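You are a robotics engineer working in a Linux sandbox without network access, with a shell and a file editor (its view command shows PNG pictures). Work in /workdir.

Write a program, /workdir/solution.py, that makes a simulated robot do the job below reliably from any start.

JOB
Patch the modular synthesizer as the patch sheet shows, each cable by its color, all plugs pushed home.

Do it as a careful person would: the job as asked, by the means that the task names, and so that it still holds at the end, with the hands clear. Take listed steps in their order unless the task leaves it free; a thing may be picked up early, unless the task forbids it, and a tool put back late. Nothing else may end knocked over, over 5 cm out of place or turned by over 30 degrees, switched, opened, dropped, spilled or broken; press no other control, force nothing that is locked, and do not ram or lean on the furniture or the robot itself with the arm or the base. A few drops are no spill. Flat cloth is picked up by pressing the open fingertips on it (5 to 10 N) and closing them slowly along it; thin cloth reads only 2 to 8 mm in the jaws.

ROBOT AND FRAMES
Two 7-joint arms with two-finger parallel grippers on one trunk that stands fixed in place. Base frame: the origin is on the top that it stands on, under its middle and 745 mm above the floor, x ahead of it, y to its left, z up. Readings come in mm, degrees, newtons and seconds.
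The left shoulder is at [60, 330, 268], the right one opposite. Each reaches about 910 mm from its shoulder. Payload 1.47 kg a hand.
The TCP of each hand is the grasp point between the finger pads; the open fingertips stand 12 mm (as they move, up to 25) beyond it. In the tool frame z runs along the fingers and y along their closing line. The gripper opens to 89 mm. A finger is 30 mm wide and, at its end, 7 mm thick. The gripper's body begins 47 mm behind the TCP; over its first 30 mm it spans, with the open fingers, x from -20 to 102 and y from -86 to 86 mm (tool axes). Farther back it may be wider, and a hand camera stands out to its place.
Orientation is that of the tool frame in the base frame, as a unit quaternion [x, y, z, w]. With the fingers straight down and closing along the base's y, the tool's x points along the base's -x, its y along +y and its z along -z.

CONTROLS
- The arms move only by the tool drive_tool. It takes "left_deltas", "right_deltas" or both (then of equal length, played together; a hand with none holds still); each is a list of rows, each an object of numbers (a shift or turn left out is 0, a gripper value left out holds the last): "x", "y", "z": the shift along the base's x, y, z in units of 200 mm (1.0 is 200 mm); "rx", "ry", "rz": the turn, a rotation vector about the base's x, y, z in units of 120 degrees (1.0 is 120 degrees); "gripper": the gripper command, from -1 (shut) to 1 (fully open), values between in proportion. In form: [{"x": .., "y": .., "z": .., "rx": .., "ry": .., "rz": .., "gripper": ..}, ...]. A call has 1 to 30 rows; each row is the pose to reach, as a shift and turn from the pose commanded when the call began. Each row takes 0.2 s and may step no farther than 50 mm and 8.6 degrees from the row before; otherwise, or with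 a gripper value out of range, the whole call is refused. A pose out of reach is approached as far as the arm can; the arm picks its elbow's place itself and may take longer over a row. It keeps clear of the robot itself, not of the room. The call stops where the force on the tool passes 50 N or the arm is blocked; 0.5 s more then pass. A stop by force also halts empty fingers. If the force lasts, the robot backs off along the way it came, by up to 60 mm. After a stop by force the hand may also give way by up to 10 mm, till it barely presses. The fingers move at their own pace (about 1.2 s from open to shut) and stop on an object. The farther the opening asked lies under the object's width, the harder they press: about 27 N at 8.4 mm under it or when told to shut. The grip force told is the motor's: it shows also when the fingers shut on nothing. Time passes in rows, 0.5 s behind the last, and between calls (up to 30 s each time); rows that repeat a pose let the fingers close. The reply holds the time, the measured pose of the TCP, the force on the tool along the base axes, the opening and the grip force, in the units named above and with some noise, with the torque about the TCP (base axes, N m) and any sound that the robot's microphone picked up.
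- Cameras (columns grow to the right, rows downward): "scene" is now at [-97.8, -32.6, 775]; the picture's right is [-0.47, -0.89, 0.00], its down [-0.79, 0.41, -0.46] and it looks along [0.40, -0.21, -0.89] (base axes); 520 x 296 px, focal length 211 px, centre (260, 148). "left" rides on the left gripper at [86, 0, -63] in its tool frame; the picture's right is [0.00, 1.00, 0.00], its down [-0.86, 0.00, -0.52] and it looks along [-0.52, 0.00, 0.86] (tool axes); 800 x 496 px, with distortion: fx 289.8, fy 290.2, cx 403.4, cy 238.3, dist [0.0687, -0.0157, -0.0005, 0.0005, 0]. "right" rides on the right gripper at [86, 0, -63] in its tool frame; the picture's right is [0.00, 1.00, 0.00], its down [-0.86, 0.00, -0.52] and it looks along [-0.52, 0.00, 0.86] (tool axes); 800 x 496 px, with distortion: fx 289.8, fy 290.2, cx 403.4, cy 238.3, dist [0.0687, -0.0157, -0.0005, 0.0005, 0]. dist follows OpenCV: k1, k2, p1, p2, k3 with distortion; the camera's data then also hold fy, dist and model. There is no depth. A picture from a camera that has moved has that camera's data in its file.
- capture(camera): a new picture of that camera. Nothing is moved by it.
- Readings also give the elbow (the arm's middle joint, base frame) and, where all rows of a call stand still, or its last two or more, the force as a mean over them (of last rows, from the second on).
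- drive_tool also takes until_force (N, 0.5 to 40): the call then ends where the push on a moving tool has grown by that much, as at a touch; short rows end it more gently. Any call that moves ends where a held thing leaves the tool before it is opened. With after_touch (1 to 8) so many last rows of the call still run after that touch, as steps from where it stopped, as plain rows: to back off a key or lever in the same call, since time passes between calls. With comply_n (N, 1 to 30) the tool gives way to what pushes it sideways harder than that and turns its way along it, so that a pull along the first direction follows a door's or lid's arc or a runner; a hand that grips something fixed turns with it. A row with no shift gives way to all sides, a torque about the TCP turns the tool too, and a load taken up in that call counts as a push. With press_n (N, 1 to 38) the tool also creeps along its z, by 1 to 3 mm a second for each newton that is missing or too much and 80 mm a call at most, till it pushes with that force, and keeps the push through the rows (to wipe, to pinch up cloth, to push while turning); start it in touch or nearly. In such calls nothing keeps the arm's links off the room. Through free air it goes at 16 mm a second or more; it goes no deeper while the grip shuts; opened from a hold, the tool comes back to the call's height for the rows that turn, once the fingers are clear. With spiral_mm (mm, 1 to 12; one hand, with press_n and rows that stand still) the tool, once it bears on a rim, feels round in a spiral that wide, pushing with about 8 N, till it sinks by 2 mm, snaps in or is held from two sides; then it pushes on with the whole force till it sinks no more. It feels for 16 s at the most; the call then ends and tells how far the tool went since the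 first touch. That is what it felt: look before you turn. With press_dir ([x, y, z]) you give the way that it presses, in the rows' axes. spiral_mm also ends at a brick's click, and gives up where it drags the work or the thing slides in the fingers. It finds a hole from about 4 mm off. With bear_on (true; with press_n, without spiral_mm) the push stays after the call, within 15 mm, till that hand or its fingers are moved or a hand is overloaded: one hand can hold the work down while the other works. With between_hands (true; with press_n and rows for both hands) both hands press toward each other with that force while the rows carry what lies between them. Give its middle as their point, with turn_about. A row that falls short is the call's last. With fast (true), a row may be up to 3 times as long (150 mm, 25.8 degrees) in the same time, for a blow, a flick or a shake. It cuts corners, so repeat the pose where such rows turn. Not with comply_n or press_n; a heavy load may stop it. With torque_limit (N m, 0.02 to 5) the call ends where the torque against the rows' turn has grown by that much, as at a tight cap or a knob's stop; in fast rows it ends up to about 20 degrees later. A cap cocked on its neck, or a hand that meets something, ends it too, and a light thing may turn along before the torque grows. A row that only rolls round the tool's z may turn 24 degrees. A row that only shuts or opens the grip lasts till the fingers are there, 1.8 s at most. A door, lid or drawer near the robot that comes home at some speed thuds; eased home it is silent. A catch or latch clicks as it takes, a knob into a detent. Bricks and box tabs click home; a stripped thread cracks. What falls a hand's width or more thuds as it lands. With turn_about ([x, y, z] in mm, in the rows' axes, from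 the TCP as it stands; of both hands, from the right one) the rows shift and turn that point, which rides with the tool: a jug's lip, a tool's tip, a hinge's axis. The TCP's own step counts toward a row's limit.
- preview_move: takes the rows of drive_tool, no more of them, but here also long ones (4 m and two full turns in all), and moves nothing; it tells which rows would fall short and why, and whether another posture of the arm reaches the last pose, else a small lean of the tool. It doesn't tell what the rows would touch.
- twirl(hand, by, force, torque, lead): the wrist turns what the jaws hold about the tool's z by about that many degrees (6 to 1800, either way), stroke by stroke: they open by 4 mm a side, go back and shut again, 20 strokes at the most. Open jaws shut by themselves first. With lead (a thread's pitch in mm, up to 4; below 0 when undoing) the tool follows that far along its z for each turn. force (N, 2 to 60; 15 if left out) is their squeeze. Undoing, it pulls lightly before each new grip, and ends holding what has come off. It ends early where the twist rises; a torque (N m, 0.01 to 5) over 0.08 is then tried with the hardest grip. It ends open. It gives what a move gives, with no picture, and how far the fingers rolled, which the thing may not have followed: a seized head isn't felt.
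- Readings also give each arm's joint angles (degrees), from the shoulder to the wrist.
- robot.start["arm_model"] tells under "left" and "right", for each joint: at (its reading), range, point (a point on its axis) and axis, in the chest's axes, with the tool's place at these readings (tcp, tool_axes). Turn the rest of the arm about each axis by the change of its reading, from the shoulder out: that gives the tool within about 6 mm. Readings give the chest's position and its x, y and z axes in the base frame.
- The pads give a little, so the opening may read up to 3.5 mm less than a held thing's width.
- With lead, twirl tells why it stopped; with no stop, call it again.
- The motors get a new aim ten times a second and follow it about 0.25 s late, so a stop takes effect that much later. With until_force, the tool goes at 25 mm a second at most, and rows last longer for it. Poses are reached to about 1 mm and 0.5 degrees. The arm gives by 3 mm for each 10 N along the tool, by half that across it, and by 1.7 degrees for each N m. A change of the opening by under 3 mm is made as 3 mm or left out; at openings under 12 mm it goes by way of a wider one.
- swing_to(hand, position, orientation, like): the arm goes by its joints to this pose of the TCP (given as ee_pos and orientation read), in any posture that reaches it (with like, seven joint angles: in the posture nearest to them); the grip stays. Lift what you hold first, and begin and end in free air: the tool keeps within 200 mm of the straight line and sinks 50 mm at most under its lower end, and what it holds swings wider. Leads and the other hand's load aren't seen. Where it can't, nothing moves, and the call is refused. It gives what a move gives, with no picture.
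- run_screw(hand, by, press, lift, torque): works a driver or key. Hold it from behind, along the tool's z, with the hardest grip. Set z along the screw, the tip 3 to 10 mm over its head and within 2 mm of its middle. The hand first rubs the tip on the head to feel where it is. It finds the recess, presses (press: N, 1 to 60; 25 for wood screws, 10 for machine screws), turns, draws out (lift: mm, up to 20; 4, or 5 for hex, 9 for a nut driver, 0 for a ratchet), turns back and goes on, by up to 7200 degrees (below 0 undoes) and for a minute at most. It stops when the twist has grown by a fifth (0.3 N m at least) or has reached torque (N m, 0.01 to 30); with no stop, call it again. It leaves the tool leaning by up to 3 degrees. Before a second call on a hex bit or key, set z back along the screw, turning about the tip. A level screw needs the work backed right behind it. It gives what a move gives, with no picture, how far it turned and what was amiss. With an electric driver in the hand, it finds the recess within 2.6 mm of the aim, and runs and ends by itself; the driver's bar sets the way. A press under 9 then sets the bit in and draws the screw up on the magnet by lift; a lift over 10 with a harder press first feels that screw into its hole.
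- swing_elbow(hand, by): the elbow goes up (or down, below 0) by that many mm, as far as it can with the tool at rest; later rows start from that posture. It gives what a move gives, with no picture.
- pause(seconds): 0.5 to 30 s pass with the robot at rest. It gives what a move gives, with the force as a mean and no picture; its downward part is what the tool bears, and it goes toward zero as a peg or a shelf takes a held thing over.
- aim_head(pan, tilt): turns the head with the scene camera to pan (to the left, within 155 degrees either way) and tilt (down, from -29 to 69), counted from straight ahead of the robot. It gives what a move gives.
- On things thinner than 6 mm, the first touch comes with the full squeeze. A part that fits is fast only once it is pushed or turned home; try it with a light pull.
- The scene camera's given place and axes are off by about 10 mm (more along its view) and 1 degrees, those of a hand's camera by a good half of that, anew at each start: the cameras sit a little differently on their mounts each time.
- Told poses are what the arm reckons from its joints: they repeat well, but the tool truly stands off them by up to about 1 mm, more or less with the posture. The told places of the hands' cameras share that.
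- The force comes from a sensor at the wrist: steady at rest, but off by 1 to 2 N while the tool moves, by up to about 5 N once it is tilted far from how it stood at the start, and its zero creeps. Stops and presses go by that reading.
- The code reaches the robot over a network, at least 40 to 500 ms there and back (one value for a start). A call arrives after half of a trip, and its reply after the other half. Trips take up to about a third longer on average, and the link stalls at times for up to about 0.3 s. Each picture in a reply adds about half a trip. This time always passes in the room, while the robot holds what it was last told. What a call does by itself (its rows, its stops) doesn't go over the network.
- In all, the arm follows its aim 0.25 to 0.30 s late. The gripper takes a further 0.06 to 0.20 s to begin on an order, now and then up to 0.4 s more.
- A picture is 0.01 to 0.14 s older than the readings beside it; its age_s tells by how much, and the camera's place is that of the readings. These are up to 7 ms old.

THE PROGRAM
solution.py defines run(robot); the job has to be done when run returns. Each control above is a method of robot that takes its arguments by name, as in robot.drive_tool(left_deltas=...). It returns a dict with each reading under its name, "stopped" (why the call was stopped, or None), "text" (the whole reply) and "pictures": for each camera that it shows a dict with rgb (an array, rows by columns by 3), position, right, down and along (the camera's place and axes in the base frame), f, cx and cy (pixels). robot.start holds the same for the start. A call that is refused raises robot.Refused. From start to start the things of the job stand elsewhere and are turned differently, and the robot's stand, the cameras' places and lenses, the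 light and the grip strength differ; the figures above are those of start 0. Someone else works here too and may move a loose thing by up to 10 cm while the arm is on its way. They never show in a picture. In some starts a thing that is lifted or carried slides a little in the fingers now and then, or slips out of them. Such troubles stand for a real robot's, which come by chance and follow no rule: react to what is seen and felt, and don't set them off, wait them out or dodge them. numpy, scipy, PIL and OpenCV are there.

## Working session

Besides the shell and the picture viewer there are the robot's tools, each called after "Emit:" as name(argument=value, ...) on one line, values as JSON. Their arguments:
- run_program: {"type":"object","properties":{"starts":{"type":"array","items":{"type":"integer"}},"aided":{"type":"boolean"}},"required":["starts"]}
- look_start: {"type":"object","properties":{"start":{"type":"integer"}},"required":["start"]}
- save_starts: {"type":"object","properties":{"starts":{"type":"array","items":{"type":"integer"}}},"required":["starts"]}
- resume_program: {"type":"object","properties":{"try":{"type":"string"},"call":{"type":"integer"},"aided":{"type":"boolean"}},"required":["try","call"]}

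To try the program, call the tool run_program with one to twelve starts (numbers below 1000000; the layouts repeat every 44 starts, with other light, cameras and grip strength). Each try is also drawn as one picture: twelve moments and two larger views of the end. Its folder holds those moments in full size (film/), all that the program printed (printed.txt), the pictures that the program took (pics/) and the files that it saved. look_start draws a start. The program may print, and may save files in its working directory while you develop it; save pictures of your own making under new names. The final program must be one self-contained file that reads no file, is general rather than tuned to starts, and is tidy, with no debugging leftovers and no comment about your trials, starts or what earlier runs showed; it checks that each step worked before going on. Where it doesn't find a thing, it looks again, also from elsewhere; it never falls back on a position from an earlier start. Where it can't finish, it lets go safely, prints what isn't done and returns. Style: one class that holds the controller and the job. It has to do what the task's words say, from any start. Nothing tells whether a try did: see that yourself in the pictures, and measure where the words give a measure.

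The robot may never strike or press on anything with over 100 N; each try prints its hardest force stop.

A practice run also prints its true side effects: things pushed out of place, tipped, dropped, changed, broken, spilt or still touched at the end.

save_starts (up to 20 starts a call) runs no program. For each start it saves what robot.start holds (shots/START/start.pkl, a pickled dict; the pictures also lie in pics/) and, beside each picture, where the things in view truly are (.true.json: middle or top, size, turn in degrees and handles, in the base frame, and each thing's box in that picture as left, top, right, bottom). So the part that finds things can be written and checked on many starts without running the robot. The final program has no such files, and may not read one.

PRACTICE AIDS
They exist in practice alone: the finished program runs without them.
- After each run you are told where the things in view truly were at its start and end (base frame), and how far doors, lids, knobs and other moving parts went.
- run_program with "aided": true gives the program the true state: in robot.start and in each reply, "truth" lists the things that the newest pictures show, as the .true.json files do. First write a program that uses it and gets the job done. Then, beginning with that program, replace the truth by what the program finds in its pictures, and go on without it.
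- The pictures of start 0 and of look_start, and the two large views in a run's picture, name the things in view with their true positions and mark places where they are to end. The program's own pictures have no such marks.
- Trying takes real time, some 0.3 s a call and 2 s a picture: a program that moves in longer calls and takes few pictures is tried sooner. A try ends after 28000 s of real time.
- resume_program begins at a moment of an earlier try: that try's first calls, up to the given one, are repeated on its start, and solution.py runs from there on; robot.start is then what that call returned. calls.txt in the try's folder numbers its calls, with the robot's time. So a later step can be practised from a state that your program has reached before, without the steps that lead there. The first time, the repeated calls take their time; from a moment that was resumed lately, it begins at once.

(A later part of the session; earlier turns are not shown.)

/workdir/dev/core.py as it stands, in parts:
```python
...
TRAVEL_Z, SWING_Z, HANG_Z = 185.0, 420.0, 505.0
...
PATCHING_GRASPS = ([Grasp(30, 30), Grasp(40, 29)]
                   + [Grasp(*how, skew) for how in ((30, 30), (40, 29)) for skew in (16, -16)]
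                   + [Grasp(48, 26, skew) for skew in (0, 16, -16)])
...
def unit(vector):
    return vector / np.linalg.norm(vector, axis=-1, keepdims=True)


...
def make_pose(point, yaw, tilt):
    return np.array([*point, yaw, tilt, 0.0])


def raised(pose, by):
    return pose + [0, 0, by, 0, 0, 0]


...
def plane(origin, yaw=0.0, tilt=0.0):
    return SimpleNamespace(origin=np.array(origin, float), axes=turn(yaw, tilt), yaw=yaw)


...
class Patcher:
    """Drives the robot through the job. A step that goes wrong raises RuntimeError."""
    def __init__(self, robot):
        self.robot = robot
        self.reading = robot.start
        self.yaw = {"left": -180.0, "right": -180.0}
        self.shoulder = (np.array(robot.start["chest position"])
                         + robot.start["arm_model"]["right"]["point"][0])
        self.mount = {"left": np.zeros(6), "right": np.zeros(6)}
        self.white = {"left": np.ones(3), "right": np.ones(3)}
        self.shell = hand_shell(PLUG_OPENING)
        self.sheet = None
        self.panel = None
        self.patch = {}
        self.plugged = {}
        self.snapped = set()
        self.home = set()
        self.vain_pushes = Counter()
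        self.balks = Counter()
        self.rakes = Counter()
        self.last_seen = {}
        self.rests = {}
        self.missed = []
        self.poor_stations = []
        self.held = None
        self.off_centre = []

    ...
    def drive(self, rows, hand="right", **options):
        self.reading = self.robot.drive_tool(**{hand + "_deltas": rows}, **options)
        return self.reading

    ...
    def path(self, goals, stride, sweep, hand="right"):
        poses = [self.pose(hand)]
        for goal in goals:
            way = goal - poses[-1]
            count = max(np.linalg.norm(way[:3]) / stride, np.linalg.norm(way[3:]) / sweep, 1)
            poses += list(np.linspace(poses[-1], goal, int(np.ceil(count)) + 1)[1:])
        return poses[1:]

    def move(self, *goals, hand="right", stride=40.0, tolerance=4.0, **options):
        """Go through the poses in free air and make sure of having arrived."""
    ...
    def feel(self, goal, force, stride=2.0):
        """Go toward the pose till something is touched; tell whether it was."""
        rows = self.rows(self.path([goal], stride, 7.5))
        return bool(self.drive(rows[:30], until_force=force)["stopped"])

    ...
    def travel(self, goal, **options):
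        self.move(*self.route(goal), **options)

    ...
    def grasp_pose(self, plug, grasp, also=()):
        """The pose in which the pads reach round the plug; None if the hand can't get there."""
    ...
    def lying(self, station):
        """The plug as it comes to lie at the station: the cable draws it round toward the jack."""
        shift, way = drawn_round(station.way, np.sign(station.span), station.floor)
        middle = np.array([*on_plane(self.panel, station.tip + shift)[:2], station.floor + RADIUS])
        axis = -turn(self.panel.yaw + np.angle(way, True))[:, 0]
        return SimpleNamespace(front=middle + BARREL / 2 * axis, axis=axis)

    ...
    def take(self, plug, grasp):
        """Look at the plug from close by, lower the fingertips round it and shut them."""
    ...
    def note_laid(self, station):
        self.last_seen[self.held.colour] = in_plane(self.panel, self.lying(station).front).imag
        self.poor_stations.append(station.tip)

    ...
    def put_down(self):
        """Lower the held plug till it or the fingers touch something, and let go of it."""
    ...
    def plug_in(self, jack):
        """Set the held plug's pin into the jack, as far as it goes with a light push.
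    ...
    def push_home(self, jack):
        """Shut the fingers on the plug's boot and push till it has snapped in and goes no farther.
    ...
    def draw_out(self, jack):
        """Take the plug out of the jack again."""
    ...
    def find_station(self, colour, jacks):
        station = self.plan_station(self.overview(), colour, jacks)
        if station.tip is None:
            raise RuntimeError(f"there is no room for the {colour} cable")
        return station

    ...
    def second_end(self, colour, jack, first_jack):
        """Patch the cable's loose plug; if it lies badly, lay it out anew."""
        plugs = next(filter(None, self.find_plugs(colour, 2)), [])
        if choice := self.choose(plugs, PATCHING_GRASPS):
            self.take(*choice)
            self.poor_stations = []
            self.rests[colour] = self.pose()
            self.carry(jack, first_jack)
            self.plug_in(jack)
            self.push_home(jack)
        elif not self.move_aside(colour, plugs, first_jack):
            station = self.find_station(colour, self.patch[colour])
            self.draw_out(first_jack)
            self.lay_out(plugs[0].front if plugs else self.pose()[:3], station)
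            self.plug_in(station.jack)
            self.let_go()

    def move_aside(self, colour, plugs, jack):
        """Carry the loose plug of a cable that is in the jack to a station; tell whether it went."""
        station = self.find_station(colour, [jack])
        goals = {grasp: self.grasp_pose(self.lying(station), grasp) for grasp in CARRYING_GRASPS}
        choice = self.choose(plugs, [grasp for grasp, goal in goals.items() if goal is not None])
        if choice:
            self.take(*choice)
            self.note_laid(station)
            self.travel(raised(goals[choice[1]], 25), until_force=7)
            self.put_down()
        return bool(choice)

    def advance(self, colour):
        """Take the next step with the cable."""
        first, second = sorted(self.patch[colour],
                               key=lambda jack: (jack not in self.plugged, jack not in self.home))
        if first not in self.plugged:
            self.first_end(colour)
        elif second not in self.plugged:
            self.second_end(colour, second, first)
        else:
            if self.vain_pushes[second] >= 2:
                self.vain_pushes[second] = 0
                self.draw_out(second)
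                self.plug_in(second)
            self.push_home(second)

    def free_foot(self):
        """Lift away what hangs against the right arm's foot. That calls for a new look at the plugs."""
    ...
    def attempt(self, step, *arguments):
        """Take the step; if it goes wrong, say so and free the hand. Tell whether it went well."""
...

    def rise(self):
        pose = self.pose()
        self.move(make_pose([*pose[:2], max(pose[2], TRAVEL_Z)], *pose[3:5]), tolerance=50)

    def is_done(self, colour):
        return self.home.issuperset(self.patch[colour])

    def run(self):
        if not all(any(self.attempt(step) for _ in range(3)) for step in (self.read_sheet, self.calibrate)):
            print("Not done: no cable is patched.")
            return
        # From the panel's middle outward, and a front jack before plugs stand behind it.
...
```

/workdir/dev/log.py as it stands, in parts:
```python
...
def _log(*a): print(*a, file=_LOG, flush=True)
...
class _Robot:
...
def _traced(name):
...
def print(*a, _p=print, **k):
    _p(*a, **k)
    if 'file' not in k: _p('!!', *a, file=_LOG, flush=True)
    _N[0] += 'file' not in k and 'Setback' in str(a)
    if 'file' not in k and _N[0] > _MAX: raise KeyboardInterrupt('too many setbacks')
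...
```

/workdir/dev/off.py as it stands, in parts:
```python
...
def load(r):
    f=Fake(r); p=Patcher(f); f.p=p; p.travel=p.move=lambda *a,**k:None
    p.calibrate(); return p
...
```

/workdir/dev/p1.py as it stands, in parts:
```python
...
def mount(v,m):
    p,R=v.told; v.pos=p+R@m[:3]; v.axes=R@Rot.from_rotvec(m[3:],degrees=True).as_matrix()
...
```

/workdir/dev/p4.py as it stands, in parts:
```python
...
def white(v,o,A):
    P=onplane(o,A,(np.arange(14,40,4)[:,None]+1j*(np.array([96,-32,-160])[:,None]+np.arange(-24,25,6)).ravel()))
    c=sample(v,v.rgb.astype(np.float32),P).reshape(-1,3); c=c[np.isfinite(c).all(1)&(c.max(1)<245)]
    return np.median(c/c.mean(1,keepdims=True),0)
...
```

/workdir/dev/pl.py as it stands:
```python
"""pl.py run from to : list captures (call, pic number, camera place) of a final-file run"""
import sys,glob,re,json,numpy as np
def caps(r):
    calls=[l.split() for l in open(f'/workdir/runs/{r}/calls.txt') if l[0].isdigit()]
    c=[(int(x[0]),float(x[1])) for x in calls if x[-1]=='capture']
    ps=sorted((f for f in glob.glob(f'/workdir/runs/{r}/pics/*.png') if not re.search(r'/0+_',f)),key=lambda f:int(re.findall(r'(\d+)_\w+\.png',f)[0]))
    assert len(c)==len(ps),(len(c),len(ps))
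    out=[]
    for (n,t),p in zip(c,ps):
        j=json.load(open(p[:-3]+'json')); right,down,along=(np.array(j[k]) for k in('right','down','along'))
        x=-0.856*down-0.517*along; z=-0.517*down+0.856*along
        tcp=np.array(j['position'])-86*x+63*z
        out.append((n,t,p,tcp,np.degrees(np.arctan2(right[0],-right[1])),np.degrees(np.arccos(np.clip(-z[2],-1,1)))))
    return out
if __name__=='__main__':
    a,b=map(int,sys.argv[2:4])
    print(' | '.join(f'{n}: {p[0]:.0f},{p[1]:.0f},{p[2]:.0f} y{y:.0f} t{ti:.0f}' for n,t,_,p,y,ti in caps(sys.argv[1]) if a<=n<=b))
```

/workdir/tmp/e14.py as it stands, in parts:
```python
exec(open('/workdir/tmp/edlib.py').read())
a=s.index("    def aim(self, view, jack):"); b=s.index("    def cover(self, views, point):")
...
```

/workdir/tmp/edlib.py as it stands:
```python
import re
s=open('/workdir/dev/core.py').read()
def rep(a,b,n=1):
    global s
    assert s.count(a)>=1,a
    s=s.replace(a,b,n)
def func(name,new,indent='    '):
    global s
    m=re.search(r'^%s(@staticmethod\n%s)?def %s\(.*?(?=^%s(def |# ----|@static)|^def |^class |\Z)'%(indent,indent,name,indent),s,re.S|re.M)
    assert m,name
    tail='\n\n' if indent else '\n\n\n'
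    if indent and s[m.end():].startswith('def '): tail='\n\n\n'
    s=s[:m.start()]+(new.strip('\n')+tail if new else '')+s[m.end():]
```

```bash
cd /workdir && ls; ls -d tries/034* runs/034* 2>/dev/null; cat dev/mkresume.py; cat dev/log.py; cat dev/off.py
```

```text
dev
log.txt
pics
runs
shots
solution.py
start0
tmp
runs/034_start38
runs/034_start39
runs/034_start40
runs/034_start41
runs/034_start42
runs/034_start43
# python3 dev/mkresume.py run call body_file -> solution.py that resumes with the state of that call
import sys,re,pickle,numpy as np
from types import SimpleNamespace
R='/workdir/runs/'+sys.argv[1]; st=pickle.load(open(R+'/state.pkl','rb'))
src=open('/workdir/dev/core.py').read()+open('/workdir/dev/log.py').read()
L=open(R+'/log.txt').read(); L=L[:re.search(r'   #%s '%sys.argv[2],L).start()]
held=re.findall(r'  held \{colour=(\w+) front=\[(.*?)\] axis=\[(.*?)\]',L)[-1]
v=lambda s:[float(x) for x in s.replace(',',' ').split()]
src+=f'''
def run(robot):
    p = Patcher.__new__(Patcher); r = _Robot(robot)
    r.start = dict(robot.start, **{{"chest position": [0, 0, 267.9], "arm_model": {{"right": {{"point": [{pickle.load(open('/workdir/shots/0/start.pkl','rb'))['arm_model']['right']['point'][0]}]}}}}}})
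    p.__init__(r)
    p.mount["right"] = np.array({st['mount']['right'].tolist()}); p.white["right"] = np.array({st['white']['right'].tolist()})
    p.panel = plane({st['panel'].origin.tolist()}, {float(st['panel'].yaw)}); p.sheet = plane({st['sheet'].origin.tolist()}, {float(st['sheet'].yaw)})
    p.patch = {st['patch']}; p.yaw["right"] = 0.0
    p.held = SimpleNamespace(colour="{held[0]}", front=np.array({v(held[1])}), axis=unit(np.array({v(held[2])})))
    p.drive([{{}}])
    try: body(p)
    except Exception:
        _log(_tb.format_exc())
'''+open(sys.argv[3]).read()
open('/workdir/solution.py','w').write(src)


import pickle as _pk, traceback as _tb, time as _time
np.set_printoptions(suppress=True, linewidth=220, precision=1)
_LOG = open('log.txt', 'w')
def _log(*a): print(*a, file=_LOG, flush=True)
def _short(v):
    if isinstance(v, SimpleNamespace):
        return '{' + ' '.join(f'{k}={_short(x)}' for k, x in vars(v).items() if k in ('colour', 'front', 'axis', 'quality', 'views', 'change', 'origin', 'yaw', 'tip', 'way', 'floor', 'jack', 'cost')) + '}'
    if isinstance(v, np.ndarray): return str(np.round(v, 3).tolist()) if v.shape == (3,) and abs(np.linalg.norm(v) - 1) < 1e-3 else str(v)
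    if isinstance(v, (list, tuple)): return '(' + ', '.join(map(_short, v)) + ')'
    if isinstance(v, complex): return f'{v:.1f}'
    if isinstance(v, float): return f'{v:.2f}'
    return str(v)
class _Robot:
    def __init__(s, r): s.r = r; s.Refused = r.Refused; s.start = r.start; s.n = 0; s.pics = 0; s.last = r.start; s.truth = None
    def __getattr__(s, name):
        def call(**k):
            rep = getattr(s.r, name)(**k); s.n += 1
            if name == 'capture':
                s.pics += 1; s.truth = rep.get('truth')
                _log(f'   #{s.n} PIC {s.pics} {k["camera"]}')
                _pk.dump(dict({a: b for a, b in rep['pictures'][k['camera']].items() if a != 'rgb'}, truth=s.truth, state={a: b for a, b in s.last.items() if a not in ('pictures', 'arm_model', 'truth')}), open(f'p{s.n}.pkl', 'wb'))
            elif name == 'preview_move':
                if 'short' in rep['text']: _log(f'   #{s.n} preview', rep['text'][29:130])
            else:
                s.last = rep
                if rep['time_s'] > _TMAX: raise KeyboardInterrupt('time')
                h = 'left' if 'left_deltas' in k else 'right'
                e = Rotation.from_matrix(Rotation.from_quat(rep[h + '_orientation']).as_matrix() * [1, -1, -1]).as_euler('ZYX', degrees=True)
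                _log(f'   #{s.n} t{rep["time_s"]:.0f} {h[0]}{len(k.get(h+"_deltas",[]))}', np.array(rep[h + '_ee_pos']), e, 'F', np.array(rep[h + '_contact_force']), 'o', rep[h + '_opening'], 'q', np.round(rep[h + '_joint angles']).astype(int).tolist(), {a: b for a, b in k.items() if 'deltas' not in a} or '', (rep['stopped'] or '').replace('stopped in row', 'STOP').replace('(right hand): ', '')[:110], rep.get('heard') or '')
            return rep
        return call
def _traced(name):
    f = getattr(Patcher, name)
    def g(s, *a, **k):
        if name in _ENTER: _log('>', name, _short([x for x in a if not hasattr(x, 'rgb') and not (isinstance(x, list) and x and hasattr(x[0], 'rgb')) and not (isinstance(x, np.ndarray) and x.dtype == complex)]))
        if name == 'see_held': _Q[1] = []
        r = f(s, *a, **k)
        if name == 'track_panel':
            if r: _log('!! panel moved', _short(s.panel))
            return r
        if name != 'see_held' and (r is not None or name not in _ENTER): _log('<', name, '' if name == 'overview' else (len(r), int((abs(r) < 7).sum())) if name == 'cover' else _short(r))
        if name == 'calibrate': _log('  panel', _short(s.panel), 'mount', np.round(s.mount['right'], 2).tolist(), 'white', s.white['right'].round(2).tolist())
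        if name == 'overview': _log('  seen', {c: int(y) for c, y in s.last_seen.items()})
        if name == 'take': _log('  held', _short(s.held))
        if name == 'see_held': _log('< see_held', _short(SimpleNamespace(colour=s.held.colour, front=s.pose()[:3] + tool_axes(s.pose()) @ s.held.front, axis=tool_axes(s.pose()) @ s.held.axis, quality=_Q[0])), 'raw lean ' + ','.join('%.0f' % x for x in _Q[1]) + ' y %.1f' % s.off_centre[-1])
        if name in ('pick_out', 'see_held', 'is_seated') and s.robot.truth:
            c = a[1] if name == 'pick_out' else s.held.colour if s.held else s.plugged.get(a[0])
            _log('  truth', [(t['centre'], t['yaw'], t['tilt']) for t in s.robot.truth if t['name'] == f'{c} synth plug'])
        return r
    setattr(Patcher, name, g)
_ENTER = ('advance', 'set_pin', 'take', 'lay_out', 'carry', 'plug_in', 'release', 'push_home', 'rake', 'draw_out', 'put_down', 'take_cable', 'note_empty', 'move_aside', 'free_foot', 'inspect')
for _n in _ENTER + ('calibrate', 'overview', 'pick_out', 'plan_station', 'see_held', 'aim', 'is_seated', 'cover', 'track_panel'):
    if hasattr(Patcher, _n): _traced(_n)
_fp = fit_plug
def fit_plug(views, colour, front, axis, sigma, **k):
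    r = _fp(views, colour, front, axis, sigma, **k)
    if len(views) == 1 and sigma[-1] != 0.5: _log('  fit', _short(r))
    return r
_Q = [0, []]; _pl = see_pin
def see_pin(*a):
    r = _pl(*a); _Q[1].append(99 if r[2] is None else r[2]); _Q[0] = r[0]
    return r
def print(*a, _p=print, **k):
    _p(*a, **k)
    if 'file' not in k: _p('!!', *a, file=_LOG, flush=True)
    _N[0] += 'file' not in k and 'Setback' in str(a)
    if 'file' not in k and _N[0] > _MAX: raise KeyboardInterrupt('too many setbacks')
_N = [0]; _MAX = 12; _TMAX = 2600
def run(robot):
    p = Patcher(_Robot(robot))
    try: p.run()
    except KeyboardInterrupt as e: _log('ABORT', e)
    except Exception:
        _log(_tb.format_exc()); raise
    finally:
        _pk.dump({k: v for k, v in vars(p).items() if k in ('mount', 'white', 'panel', 'sheet', 'patch', 'plugged')}, open('state.pkl', 'wb'))
_caf = Patcher.cables_at_foot
def _caf2(s):
    r = _caf(s); _pk.dump(r, open(f'cables{s.robot.n}.pk', 'wb'))
    _log('  foot', {c: (int((d < 90).sum()), int(np.sort(d)[10])) for c, q in r.items() if len(d := np.linalg.norm((q - s.shoulder)[:, :2], axis=1)) > 10})
    return r
Patcher.cables_at_foot = _caf2
"""Offline replay helpers for final-file runs."""
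import sys,json,pickle,glob,numpy as np
sys.path.insert(0,'/workdir/dev')
from pl import caps
import core
from core import *
from PIL import Image
np.set_printoptions(suppress=True,linewidth=200,precision=2)
CAM=np.array([[0,1,0],[-0.857,0,-0.515],[-0.515,0,0.857]]).T
class Fake:
    Refused=KeyError
    def __init__(s,r):
        s.C=[c for c in caps(r) if 'right' in c[2]]; s.i=0
        s.start=pickle.load(open(sorted(glob.glob('/workdir/shots/*/start.pkl'))[0],'rb')); s.opening=88.7
    def capture(s,camera):
        p=s.C[s.i][2]; s.i+=1; j=json.load(open(p[:-3]+'json')); j['rgb']=np.array(Image.open(p).convert('RGB'))
        A=Rotation.from_matrix(np.column_stack([j['right'],j['down'],j['along']])@CAM.T)
        s.p.reading={'right_orientation':A.as_quat(),'right_ee_pos':np.array(j['position'])-A.apply([86,0,-63]),'right_opening':s.opening}
        return {'pictures':{'right':j}}
def load(r):
    f=Fake(r); p=Patcher(f); f.p=p; p.travel=p.move=lambda *a,**k:None
    p.calibrate(); return p
def view_at(p,n,opening=19):
    f=p.robot; f.i=[c[0] for c in f.C].index(n); f.opening=opening; return p.look()
COL={0:'pink',8:'pink',2:'blue',13:'blue',5:'red',6:'red',7:'yellow',10:'yellow',9:'green',14:'green'}
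def seat_views(p):
    """(call, jack, aside) for the seating looks"""
    out=[]
    for n,t,_,tcp,yaw,tilt in p.robot.C:
        if abs(tilt-35)<2 and abs(tcp[2]-150)<2.5:
            s=in_plane(p.panel,tcp)-25
            k=min(((j,a) for j in COL for a in (0,28,-28)),key=lambda x:abs(JACKS[x[0]]+1j*x[1]-s))
            out.append((n,*k))
    return out
if __name__=='__main__':
    p=load(sys.argv[1]); print(p.panel.origin,p.panel.yaw,p.mount['right'])
    for n,j,a in seat_views(p):
        if a and len(sys.argv)<3: continue
        v=view_at(p,n); pl=p.fit_standing([v],COL[j],j); pt=on_plane(p.panel,JACKS[j])
        print(n,j,a,'q %.2f gap %.1f'%(pl.quality,pl.front[2]-pt[2]),'aim',p.aim(v,j)-pt)
```

```bash
cd /workdir && ls runs/034_start40 | head; cat runs/034_start40/printed.txt | tail -30; sed -n 690,740p runs/034_start40/calls.txt | cut -c1-260; cat tmp/fk.py | head -80
```

```text
calls.txt
film
film.png
pics
printed.txt
solution.py
Setback: the right hand didn't get there (stopped in row 13 (right hand): the force on the tool changed by as much as was asked; the commanded pose now lies on the row's line, as far along as the tool got).
Setback: the right hand didn't get there (out of reach).
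Setback: the right hand didn't get there (out of reach).
Setback: the right hand didn't get there (out of reach).
Setback: the right hand didn't get there (out of reach).
Setback: the right hand didn't get there (out of reach).
Setback: the right hand didn't get there (out of reach).
Setback: the right hand didn't get there (out of reach).
Setback: the right hand didn't get there (out of reach).
Setback: the right hand didn't get there (out of reach).
Setback: the right hand didn't get there (out of reach).
Setback: the right hand didn't get there (out of reach).
Setback: the right hand didn't get there (out of reach).
Setback: the right hand didn't get there (out of reach).
Setback: the right hand didn't get there (out of reach).
Setback: the right hand didn't get there (out of reach).
Setback: the right hand didn't get there (out of reach).
Setback: the right hand didn't get there (out of reach).
Setback: the right hand didn't get there (out of reach).
Not done: the patch hasn't passed its last check.
690 1249.8 s drive_tool
691 1250.0 s capture
692 1251.4 s drive_tool
693 1251.6 s capture
694 1253.6 s drive_tool
695 1253.7 s capture
696 1255.2 s drive_tool
697 1255.3 s capture
698 1256.8 s drive_tool
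699 1257.0 s capture
700 1262.2 s drive_tool
701 1264.1 s drive_tool
702 1264.2 s capture
703 1266.6 s drive_tool
704 1266.8 s capture
705 1269.3 s drive_tool
706 1269.5 s capture
707 1272.1 s drive_tool
708 1272.2 s capture
709 1274.6 s drive_tool
710 1274.8 s capture
711 1277.1 s preview_move
712 1278.8 s drive_tool
713 1282.9 s drive_tool
714 1285.5 s drive_tool
715 1286.8 s drive_tool
716 1287.7 s drive_tool
717 1288.5 s drive_tool
718 1289.4 s drive_tool
719 1290.3 s drive_tool
720 1291.2 s drive_tool
721 1292.1 s drive_tool
722 1293.0 s drive_tool
723 1293.8 s drive_tool
724 1294.7 s drive_tool
725 1295.6 s drive_tool
726 1296.5 s drive_tool
727 1297.4 s drive_tool
728 1298.3 s drive_tool
729 1299.2 s drive_tool
730 1300.0 s drive_tool
731 1300.9 s drive_tool
732 1301.8 s drive_tool
733 1302.7 s drive_tool
734 1303.6 s drive_tool
735 1304.5 s drive_tool
736 1305.3 s drive_tool
737 1306.2 s drive_tool
738 1307.1 s drive_tool
739 1308.0 s drive_tool
740 1308.9 s drive_tool
import pickle,glob,re,sys,numpy as np
from scipy.spatial.transform import Rotation as R
sys.path.insert(0,'/workdir/dev'); import core
np.set_printoptions(suppress=True,linewidth=200,precision=0)
s=pickle.load(open(sorted(glob.glob('/workdir/shots/*/start.pkl'))[0],'rb')); M=s['arm_model']['right']; chest=np.array(s['chest position'])
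AT,AX,PT,RG=(np.array(M[k],float) for k in ('at','axis','point','range')); AX/=np.linalg.norm(AX,axis=1)[:,None]
def fk(q):
    Rm=np.eye(3); t=np.zeros(3); pts=[]
    for i in range(7):
        pts.append(Rm@PT[i]+t+chest)
        r=R.from_rotvec(AX[i]*(q[i]-AT[i]),degrees=True).as_matrix()
        t=Rm@(PT[i]-r@PT[i])+t; Rm=Rm@r
    return Rm@np.array(M['tcp'])+t+chest, Rm@np.array(M['tool_axes']).T, np.array(pts)
shell=core.hand_shell(88.7)
def swing(a,b):
    p0=fk(a)[0]; out=[]
    for u in np.linspace(0,1,41):
        p,A,pts=fk(np.array(a)*(1-u)+u*np.array(b)); S=p+shell@A.T
        out.append((np.linalg.norm(p-p0),p[2]-p0[2],S[:,2].min()-p0[2],np.degrees(np.arccos(-A[2,2])),pts[3][2],pts[4][2]))
    o=np.array(out); return 'exc %.0f sink %.0f shell %.0f tilt %.0f elbowz %.0f wristz %.0f'%(o[:,0].max(),o[:,1].min(),o[:,2].min(),o[:,3].max(),o[:,4].min(),o[:,5].min())
def jac(q):
    p,A,pts=fk(q); J=np.zeros((6,7)); e=np.zeros(7)
    for i in range(7):
        d=np.array(q,float); d[i]+=0.01; p2,A2,pts2=fk(d)
        J[:3,i]=(p2-p)/0.01; J[3:,i]=R.from_matrix(A2@A.T).as_rotvec()*200/0.01; e[i]=(pts2[3][2]-pts[3][2])/0.01
    return J,e
def ik(q,p,A,n=30):
    q=np.array(q,float)
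    for _ in range(n):
        p0,A0,_=fk(q); err=np.r_[p-p0,R.from_matrix(A@A0.T).as_rotvec()*200]
        if np.linalg.norm(err)<0.05: break
        J,_=jac(q); d=J.T@np.linalg.solve(J@J.T+0.01*np.eye(6),err); q+=d*min(1,5/abs(d).max())
    return q
def raise_elbow(q):
    q=np.array(q,float); p,A,_=fk(q)
    for _ in range(300):
        J,e=jac(q); n=np.linalg.svd(J)[2][-1]; g=n@e
        if abs(g)<0.02: break
        q2=ik(q+np.sign(g)*n*2,p,A)
        if (q2<RG[:,0]).any() or (q2>RG[:,1]).any() or fk(q2)[2][3][2]<fk(q)[2][3][2]: break
        q=q2
    return q
def goto(q,p2,A2=None,n=30):
    p,A,_=fk(q); A2=A if A2 is None else A2; w=R.from_matrix(A2@A.T).as_rotvec()
    for u in np.linspace(0,1,n+1)[1:]: q=ik(q,p+(p2-p)*u,R.from_rotvec(w*u).as_matrix()@A)
    return q
def plain(q):
    p,A,_=fk(q); h=core.bearing(p-chest-PT[0]); yaw=core.bearing(A[:,0])
    return raise_elbow(ik([h,-15,0,q[3],0,70,h-yaw],p,A,100))
def recorded():
    for f in sorted(glob.glob('/workdir/runs/*/log.txt')):
        prev=None
        for l in open(f):
            m=re.search(r' q \[([^]]*)\]',l)
            if m:
                q=np.array(eval(m.group(1)),float)
                if "'like'" in l: yield f.split('/')[-2],prev,q
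                prev=q
if __name__=='__main__':
    for n,a,b in recorded():
        if n=='031_start47': b=plain(a)
        print(n,a,b,swing(a,b))
```

```bash
cd /workdir && cat runs/034_start41/printed.txt | tail -40; sed -n 635,660p runs/034_start41/calls.txt | cut -c1-260
```

```text
Setback: the plug in ENVELOPE OUT isn't home.
Setback: the plug in ENVELOPE OUT isn't home.
Setback: the plug in ENVELOPE OUT isn't home.
Setback: the plug in ENVELOPE OUT isn't home.
Setback: the plug in ENVELOPE OUT isn't home.
Setback: the plug in ENVELOPE OUT isn't home.
Setback: the plug in ENVELOPE OUT isn't home.
Setback: the plug in ENVELOPE OUT isn't home.
Setback: the right hand didn't get there (stopped in row 5 (right hand): the force on the tool changed by as much as was asked; the commanded pose now lies on the row's line, as far along as the tool got).
Setback: the right hand didn't get there (stopped in row 5 (right hand): the force on the tool changed by as much as was asked; the commanded pose now lies on the row's line, as far along as the tool got).
Setback: the plug in FILTER IN isn't home.
Setback: the plug in FILTER OUT isn't home.
Setback: the plug in ENVELOPE GATE isn't home.
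Setback: the pin doesn't find ENVELOPE OUT.
Setback: the plug in ENVELOPE OUT isn't home.
Setback: the plug in FILTER OUT isn't home.
Setback: the plug in ENVELOPE GATE isn't home.
Setback: the plug in ENVELOPE OUT isn't home.
All cables are patched and pushed home.
635 1064.1 s drive_tool
636 1064.9 s drive_tool
637 1065.7 s drive_tool
638 1066.5 s drive_tool
639 1067.3 s drive_tool
640 1068.7 s drive_tool
641 1070.1 s drive_tool
642 1071.2 s drive_tool
643 1071.3 s capture
644 1072.6 s drive_tool
645 1072.7 s capture
646 1074.3 s drive_tool
647 1074.4 s capture
648 1075.3 s drive_tool
649 1076.1 s drive_tool
650 1077.1 s drive_tool
651 1079.2 s drive_tool
652 1081.6 s drive_tool
653 1083.1 s drive_tool
654 1084.5 s drive_tool
655 1085.2 s drive_tool
656 1086.0 s drive_tool
657 1086.8 s drive_tool
658 1087.6 s drive_tool
659 1088.4 s drive_tool
660 1089.2 s drive_tool
```

```bash
cd /workdir && cp dev/core.py dev/core_v14a.py && cat > tmp/e15.py <<'EOF'
exec(open('/workdir/tmp/edlib.py').read())
rep('''        self.vain_pushes = Counter()
''','''        self.vain_pushes = Counter()
        self.fresh_starts = Counter()
''')
rep('''            self.take(*choice)
            self.note_laid(station)
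            self.travel(raised(goals[choice[1]], 25), until_force=7)
            self.put_down()
        return bool(choice)
''','''            self.take(*choice)
            self.leave_at(station, goals[choice[1]])
        return bool(choice)

    def leave_at(self, station, pose):
        self.note_laid(station)
        self.travel(raised(pose, 25), until_force=7)
        self.put_down()

    def start_afresh(self, colour, jack, other_jack):
        """Draw out a plug that won't go home, as when a loop is caught under its barrel.

        By turns it is set in again from another side, or laid down so that its cable falls anew.
        """
        self.vain_pushes[jack] = 0
        self.fresh_starts[jack] += 1
        if self.fresh_starts[jack] % 2:
            self.draw_out(jack)
            self.balks[jack] += 1
            self.plug_in(jack)
            self.push_home(jack)
            return
        station = self.find_station(colour, [other_jack])
        pose = self.grasp_pose(self.lying(station), PATCHING_GRASPS[0])
        if pose is None:
            raise RuntimeError(f"there is no room for the {colour} plug")
        self.draw_out(jack)
        self.leave_at(station, pose)
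''')
rep('''        else:
            if self.vain_pushes[second] >= 2:
                self.vain_pushes[second] = 0
                self.draw_out(second)
                self.plug_in(second)
            self.push_home(second)
''','''        elif self.vain_pushes[second] < 2:
            self.push_home(second)
        else:
            self.start_afresh(colour, second, first)
''')
rep('''    def rise(self):
        pose = self.pose()
        self.move(make_pose([*pose[:2], max(pose[2], TRAVEL_Z)], *pose[3:5]), tolerance=50)
''','''    def rise(self):
        """Lift the hand clear; where the robot's own body is in the way, move out from that first."""
        for step in (0, 12, 20, 30):
            pose = self.pose()
            out = pose + [*(step * unit(pose[:2] - self.shoulder[:2])), 0, 0, 0, 0]
            with suppress(RuntimeError):
                self.move(out, stride=6, until_force=7)
            with suppress(RuntimeError):
                return self.move(make_pose([*out[:2], max(out[2], TRAVEL_Z)], *out[3:5]), tolerance=15)
        raise RuntimeError("the right hand can't rise")
''')
open('/workdir/dev/core.py','w').write(s)
EOF
python3 tmp/e15.py && cat > tmp/body_r.py <<'EOF'


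for _n in ('start_afresh', 'leave_at', 'rise', 'lift_over', 'find_station'):
    _ENTER += (_n,); _traced(_n)
def run(robot):
    global _MAX
    p = Patcher.__new__(Patcher); r = _Robot(robot)
    r.start = dict(robot.start, **{"chest position": [0, 0, 267.9], "arm_model": {"right": {"point": [[60, -330, 0]]}}})
    p.__init__(r); p.yaw["right"] = 0.0
    p.patch = {"pink": [0, 8], "blue": [2, 13], "red": [5, 6], "yellow": [7, 10], "green": [9, 14]}
    p.plugged = {j: c for c, js in p.patch.items() for j in js}
    p.home = set(p.plugged); p.snapped = set(p.plugged)
    p.drive([{}])
    late = p.reading["time_s"] > 1200
    S = STATE[40 if late else 41]
    p.mount["right"] = np.array(S["mount"]); p.white["right"] = np.array(S["white"])
    p.panel = plane(S["origin"], S["yaw"]); p.sheet = plane(S["sheet"], 0)
    p.read_sheet = p.calibrate = lambda: None
    try:
        if late:
            def fail(): raise RuntimeError("resumed")
            p.attempt(fail)
        else:
            p.home -= {9, 14}; p.snapped -= {9, 14}; p.vain_pushes[9] = 1; p.off_centre = [0.0]
        p.run()
    except KeyboardInterrupt as e: _log('ABORT', e)
    except Exception: _log(_tb.format_exc())
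EOF
cat > tmp/st.py <<'EOF'
import sys; sys.path.insert(0,'/workdir/dev')
from off import *
S={}
for n,sheet in ((40,None),(41,(572,-176,156))):
    p=load('034_start%d'%n)
    S[n]=dict(origin=p.panel.origin.tolist(),yaw=float(p.panel.yaw),mount=p.mount['right'].tolist(),white=[float(x) for x in p.white['right']],sheet=sheet or (565,-200,156))
open('/workdir/tmp/state_r.py','w').write('\nSTATE = '+repr(S)+'\n'); print(S)
EOF
python3 tmp/st.py; cat dev/core.py dev/log.py tmp/state_r.py tmp/body_r.py > solution.py; python3 -c "import ast;ast.parse(open('solution.py').read())"
```

```text
{40: {'origin': [250.70392493496462, -284.0487832317965, 54.73003404695687], 'yaw': -3.274324705438959, 'mount': [5.583714795151413, -4.170587137332804, -4.738785795259238, 0.09143884961656241, -0.4806785593954811, 0.6907126472273365], 'white': [1.171736240386963, 0.9782770872116089, 0.8486185669898987], 'sheet': (565, -200, 156)}, 41: {'origin': [242.77340444481135, -311.98975745996603, 54.47859722493069], 'yaw': -1.0923870383709176, 'mount': [4.097305432210765, 7.149443556483315, -4.5573587519860945, -0.09744181925412737, 0.21524322211139946, 0.16339505378101563], 'white': [1.1183806657791138, 0.9906545877456665, 0.8907259106636047], 'sheet': (572, -176, 156)}}
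```

```bash
cd /workdir && cat > tmp/e16.py <<'EOF'
exec(open('/workdir/tmp/edlib.py').read())
a=s.index('    def rise(self):'); b=s.index('    def is_done(')
s=s[:a]+'''    def rise(self):
        """Lift the hand clear; where the robot's own body is in the way, move out from that."""
        for _ in range(4):
            pose = self.pose()
            with suppress(RuntimeError):
                return self.move(make_pose([*pose[:2], max(pose[2], TRAVEL_Z)], *pose[3:5]), tolerance=15)
            pose = self.pose()
            self.feel(pose + [*(15 * unit(pose[:2] - self.shoulder[:2])), 0, 0, 0, 0], 7.0, stride=5)
        raise RuntimeError("the right hand can't rise")

'''+s[b:]
open('/workdir/dev/core.py','w').write(s)
EOF
python3 tmp/e16.py; cat dev/core.py dev/log.py tmp/state_r.py tmp/body_r.py > solution.py; python3 -c "import ast;ast.parse(open('solution.py').read())"
```

```text
(no output)
```

Emit:
resume_program(try="034_start40", call=714)

```text
start 40: the program ran to its end; ended at 1444 s after 105 calls; force stops 0; side effects: none; picture: runs/036_start40/film.png
truly, at the start (base frame, mm): red synth cable middle [324.0, 42.0, 11.0]; red synth plug middle [216.0, 66.0, 14.0], turned -93.0 degrees; red synth plug middle [214.0, 32.0, 14.0], turned -93.0 degrees; yellow synth cable middle [290.0, -549.0, 11.0]; yellow synth plug middle [182.0, -525.0, 14.0], turned -93.0 degrees; yellow synth plug middle [180.0, -559.0, 14.0], turned -93.0 degrees; green synth cable middle [328.0, 110.0, 11.0]; green synth plug middle [220.0, 134.0, 14.0], turned -93.0 degrees; green synth plug middle [218.0, 100.0, 14.0], turned -93.0 degrees; blue synth cable middle [285.0, -617.0, 11.0]; blue synth plug middle [178.0, -593.0, 14.0], turned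 -93.0 degrees; blue synth plug middle [176.0, -627.0, 14.0], turned -93.0 degrees; pink synth cable middle [320.0, -26.0, 11.0]; pink synth plug middle [212.0, -2.0, 14.0], turned -93.0 degrees; pink synth plug middle [210.0, -36.0, 14.0], turned -93.0 degrees; modular synthesizer middle [260.0, -284.0, 38.0], turned -93.0 degrees
truly, at the end (base frame, mm): red synth cable middle [249.0, -242.0, 82.0]; red synth plug middle [251.0, -300.0, 65.0], turned -92.0 degrees; red synth plug middle [253.0, -268.0, 65.0], turned 102.0 degrees; yellow synth cable middle [266.0, -384.0, 74.0]; yellow synth plug middle [249.0, -332.0, 65.0], turned -65.0 degrees; yellow synth plug middle [243.0, -427.0, 65.0], turned 96.0 degrees; green synth cable middle [208.0, -421.0, 105.0]; green synth plug middle [198.0, -441.0, 65.0], turned 37.0 degrees; green synth plug middle [245.0, -396.0, 65.0], turned 13.0 degrees; blue synth cable middle [209.0, -234.0, 82.0]; blue synth plug middle [206.0, -313.0, 65.0], turned 79.0 degrees; blue synth plug middle [258.0, -172.0, 65.0], turned -88.0 degrees; pink synth cable middle [240.0, -232.0, 80.0]; pink synth plug middle [262.0, -108.0, 65.0], turned 90.0 degrees; pink synth plug middle [247.0, -364.0, 65.0], turned -121.0 degrees; synth kit board middle [287.0, -253.0, 5.0], turned -93.0 degrees
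truly, parts that move: piano seventh octave g key slides from 0 (shut) to 10 (open) mm: -0 at the start, -0 to -0 on the way, -0 at the end
Setback: resumed.
Setback: the green cable hung against the arm.
All cables are patched and pushed home.
```

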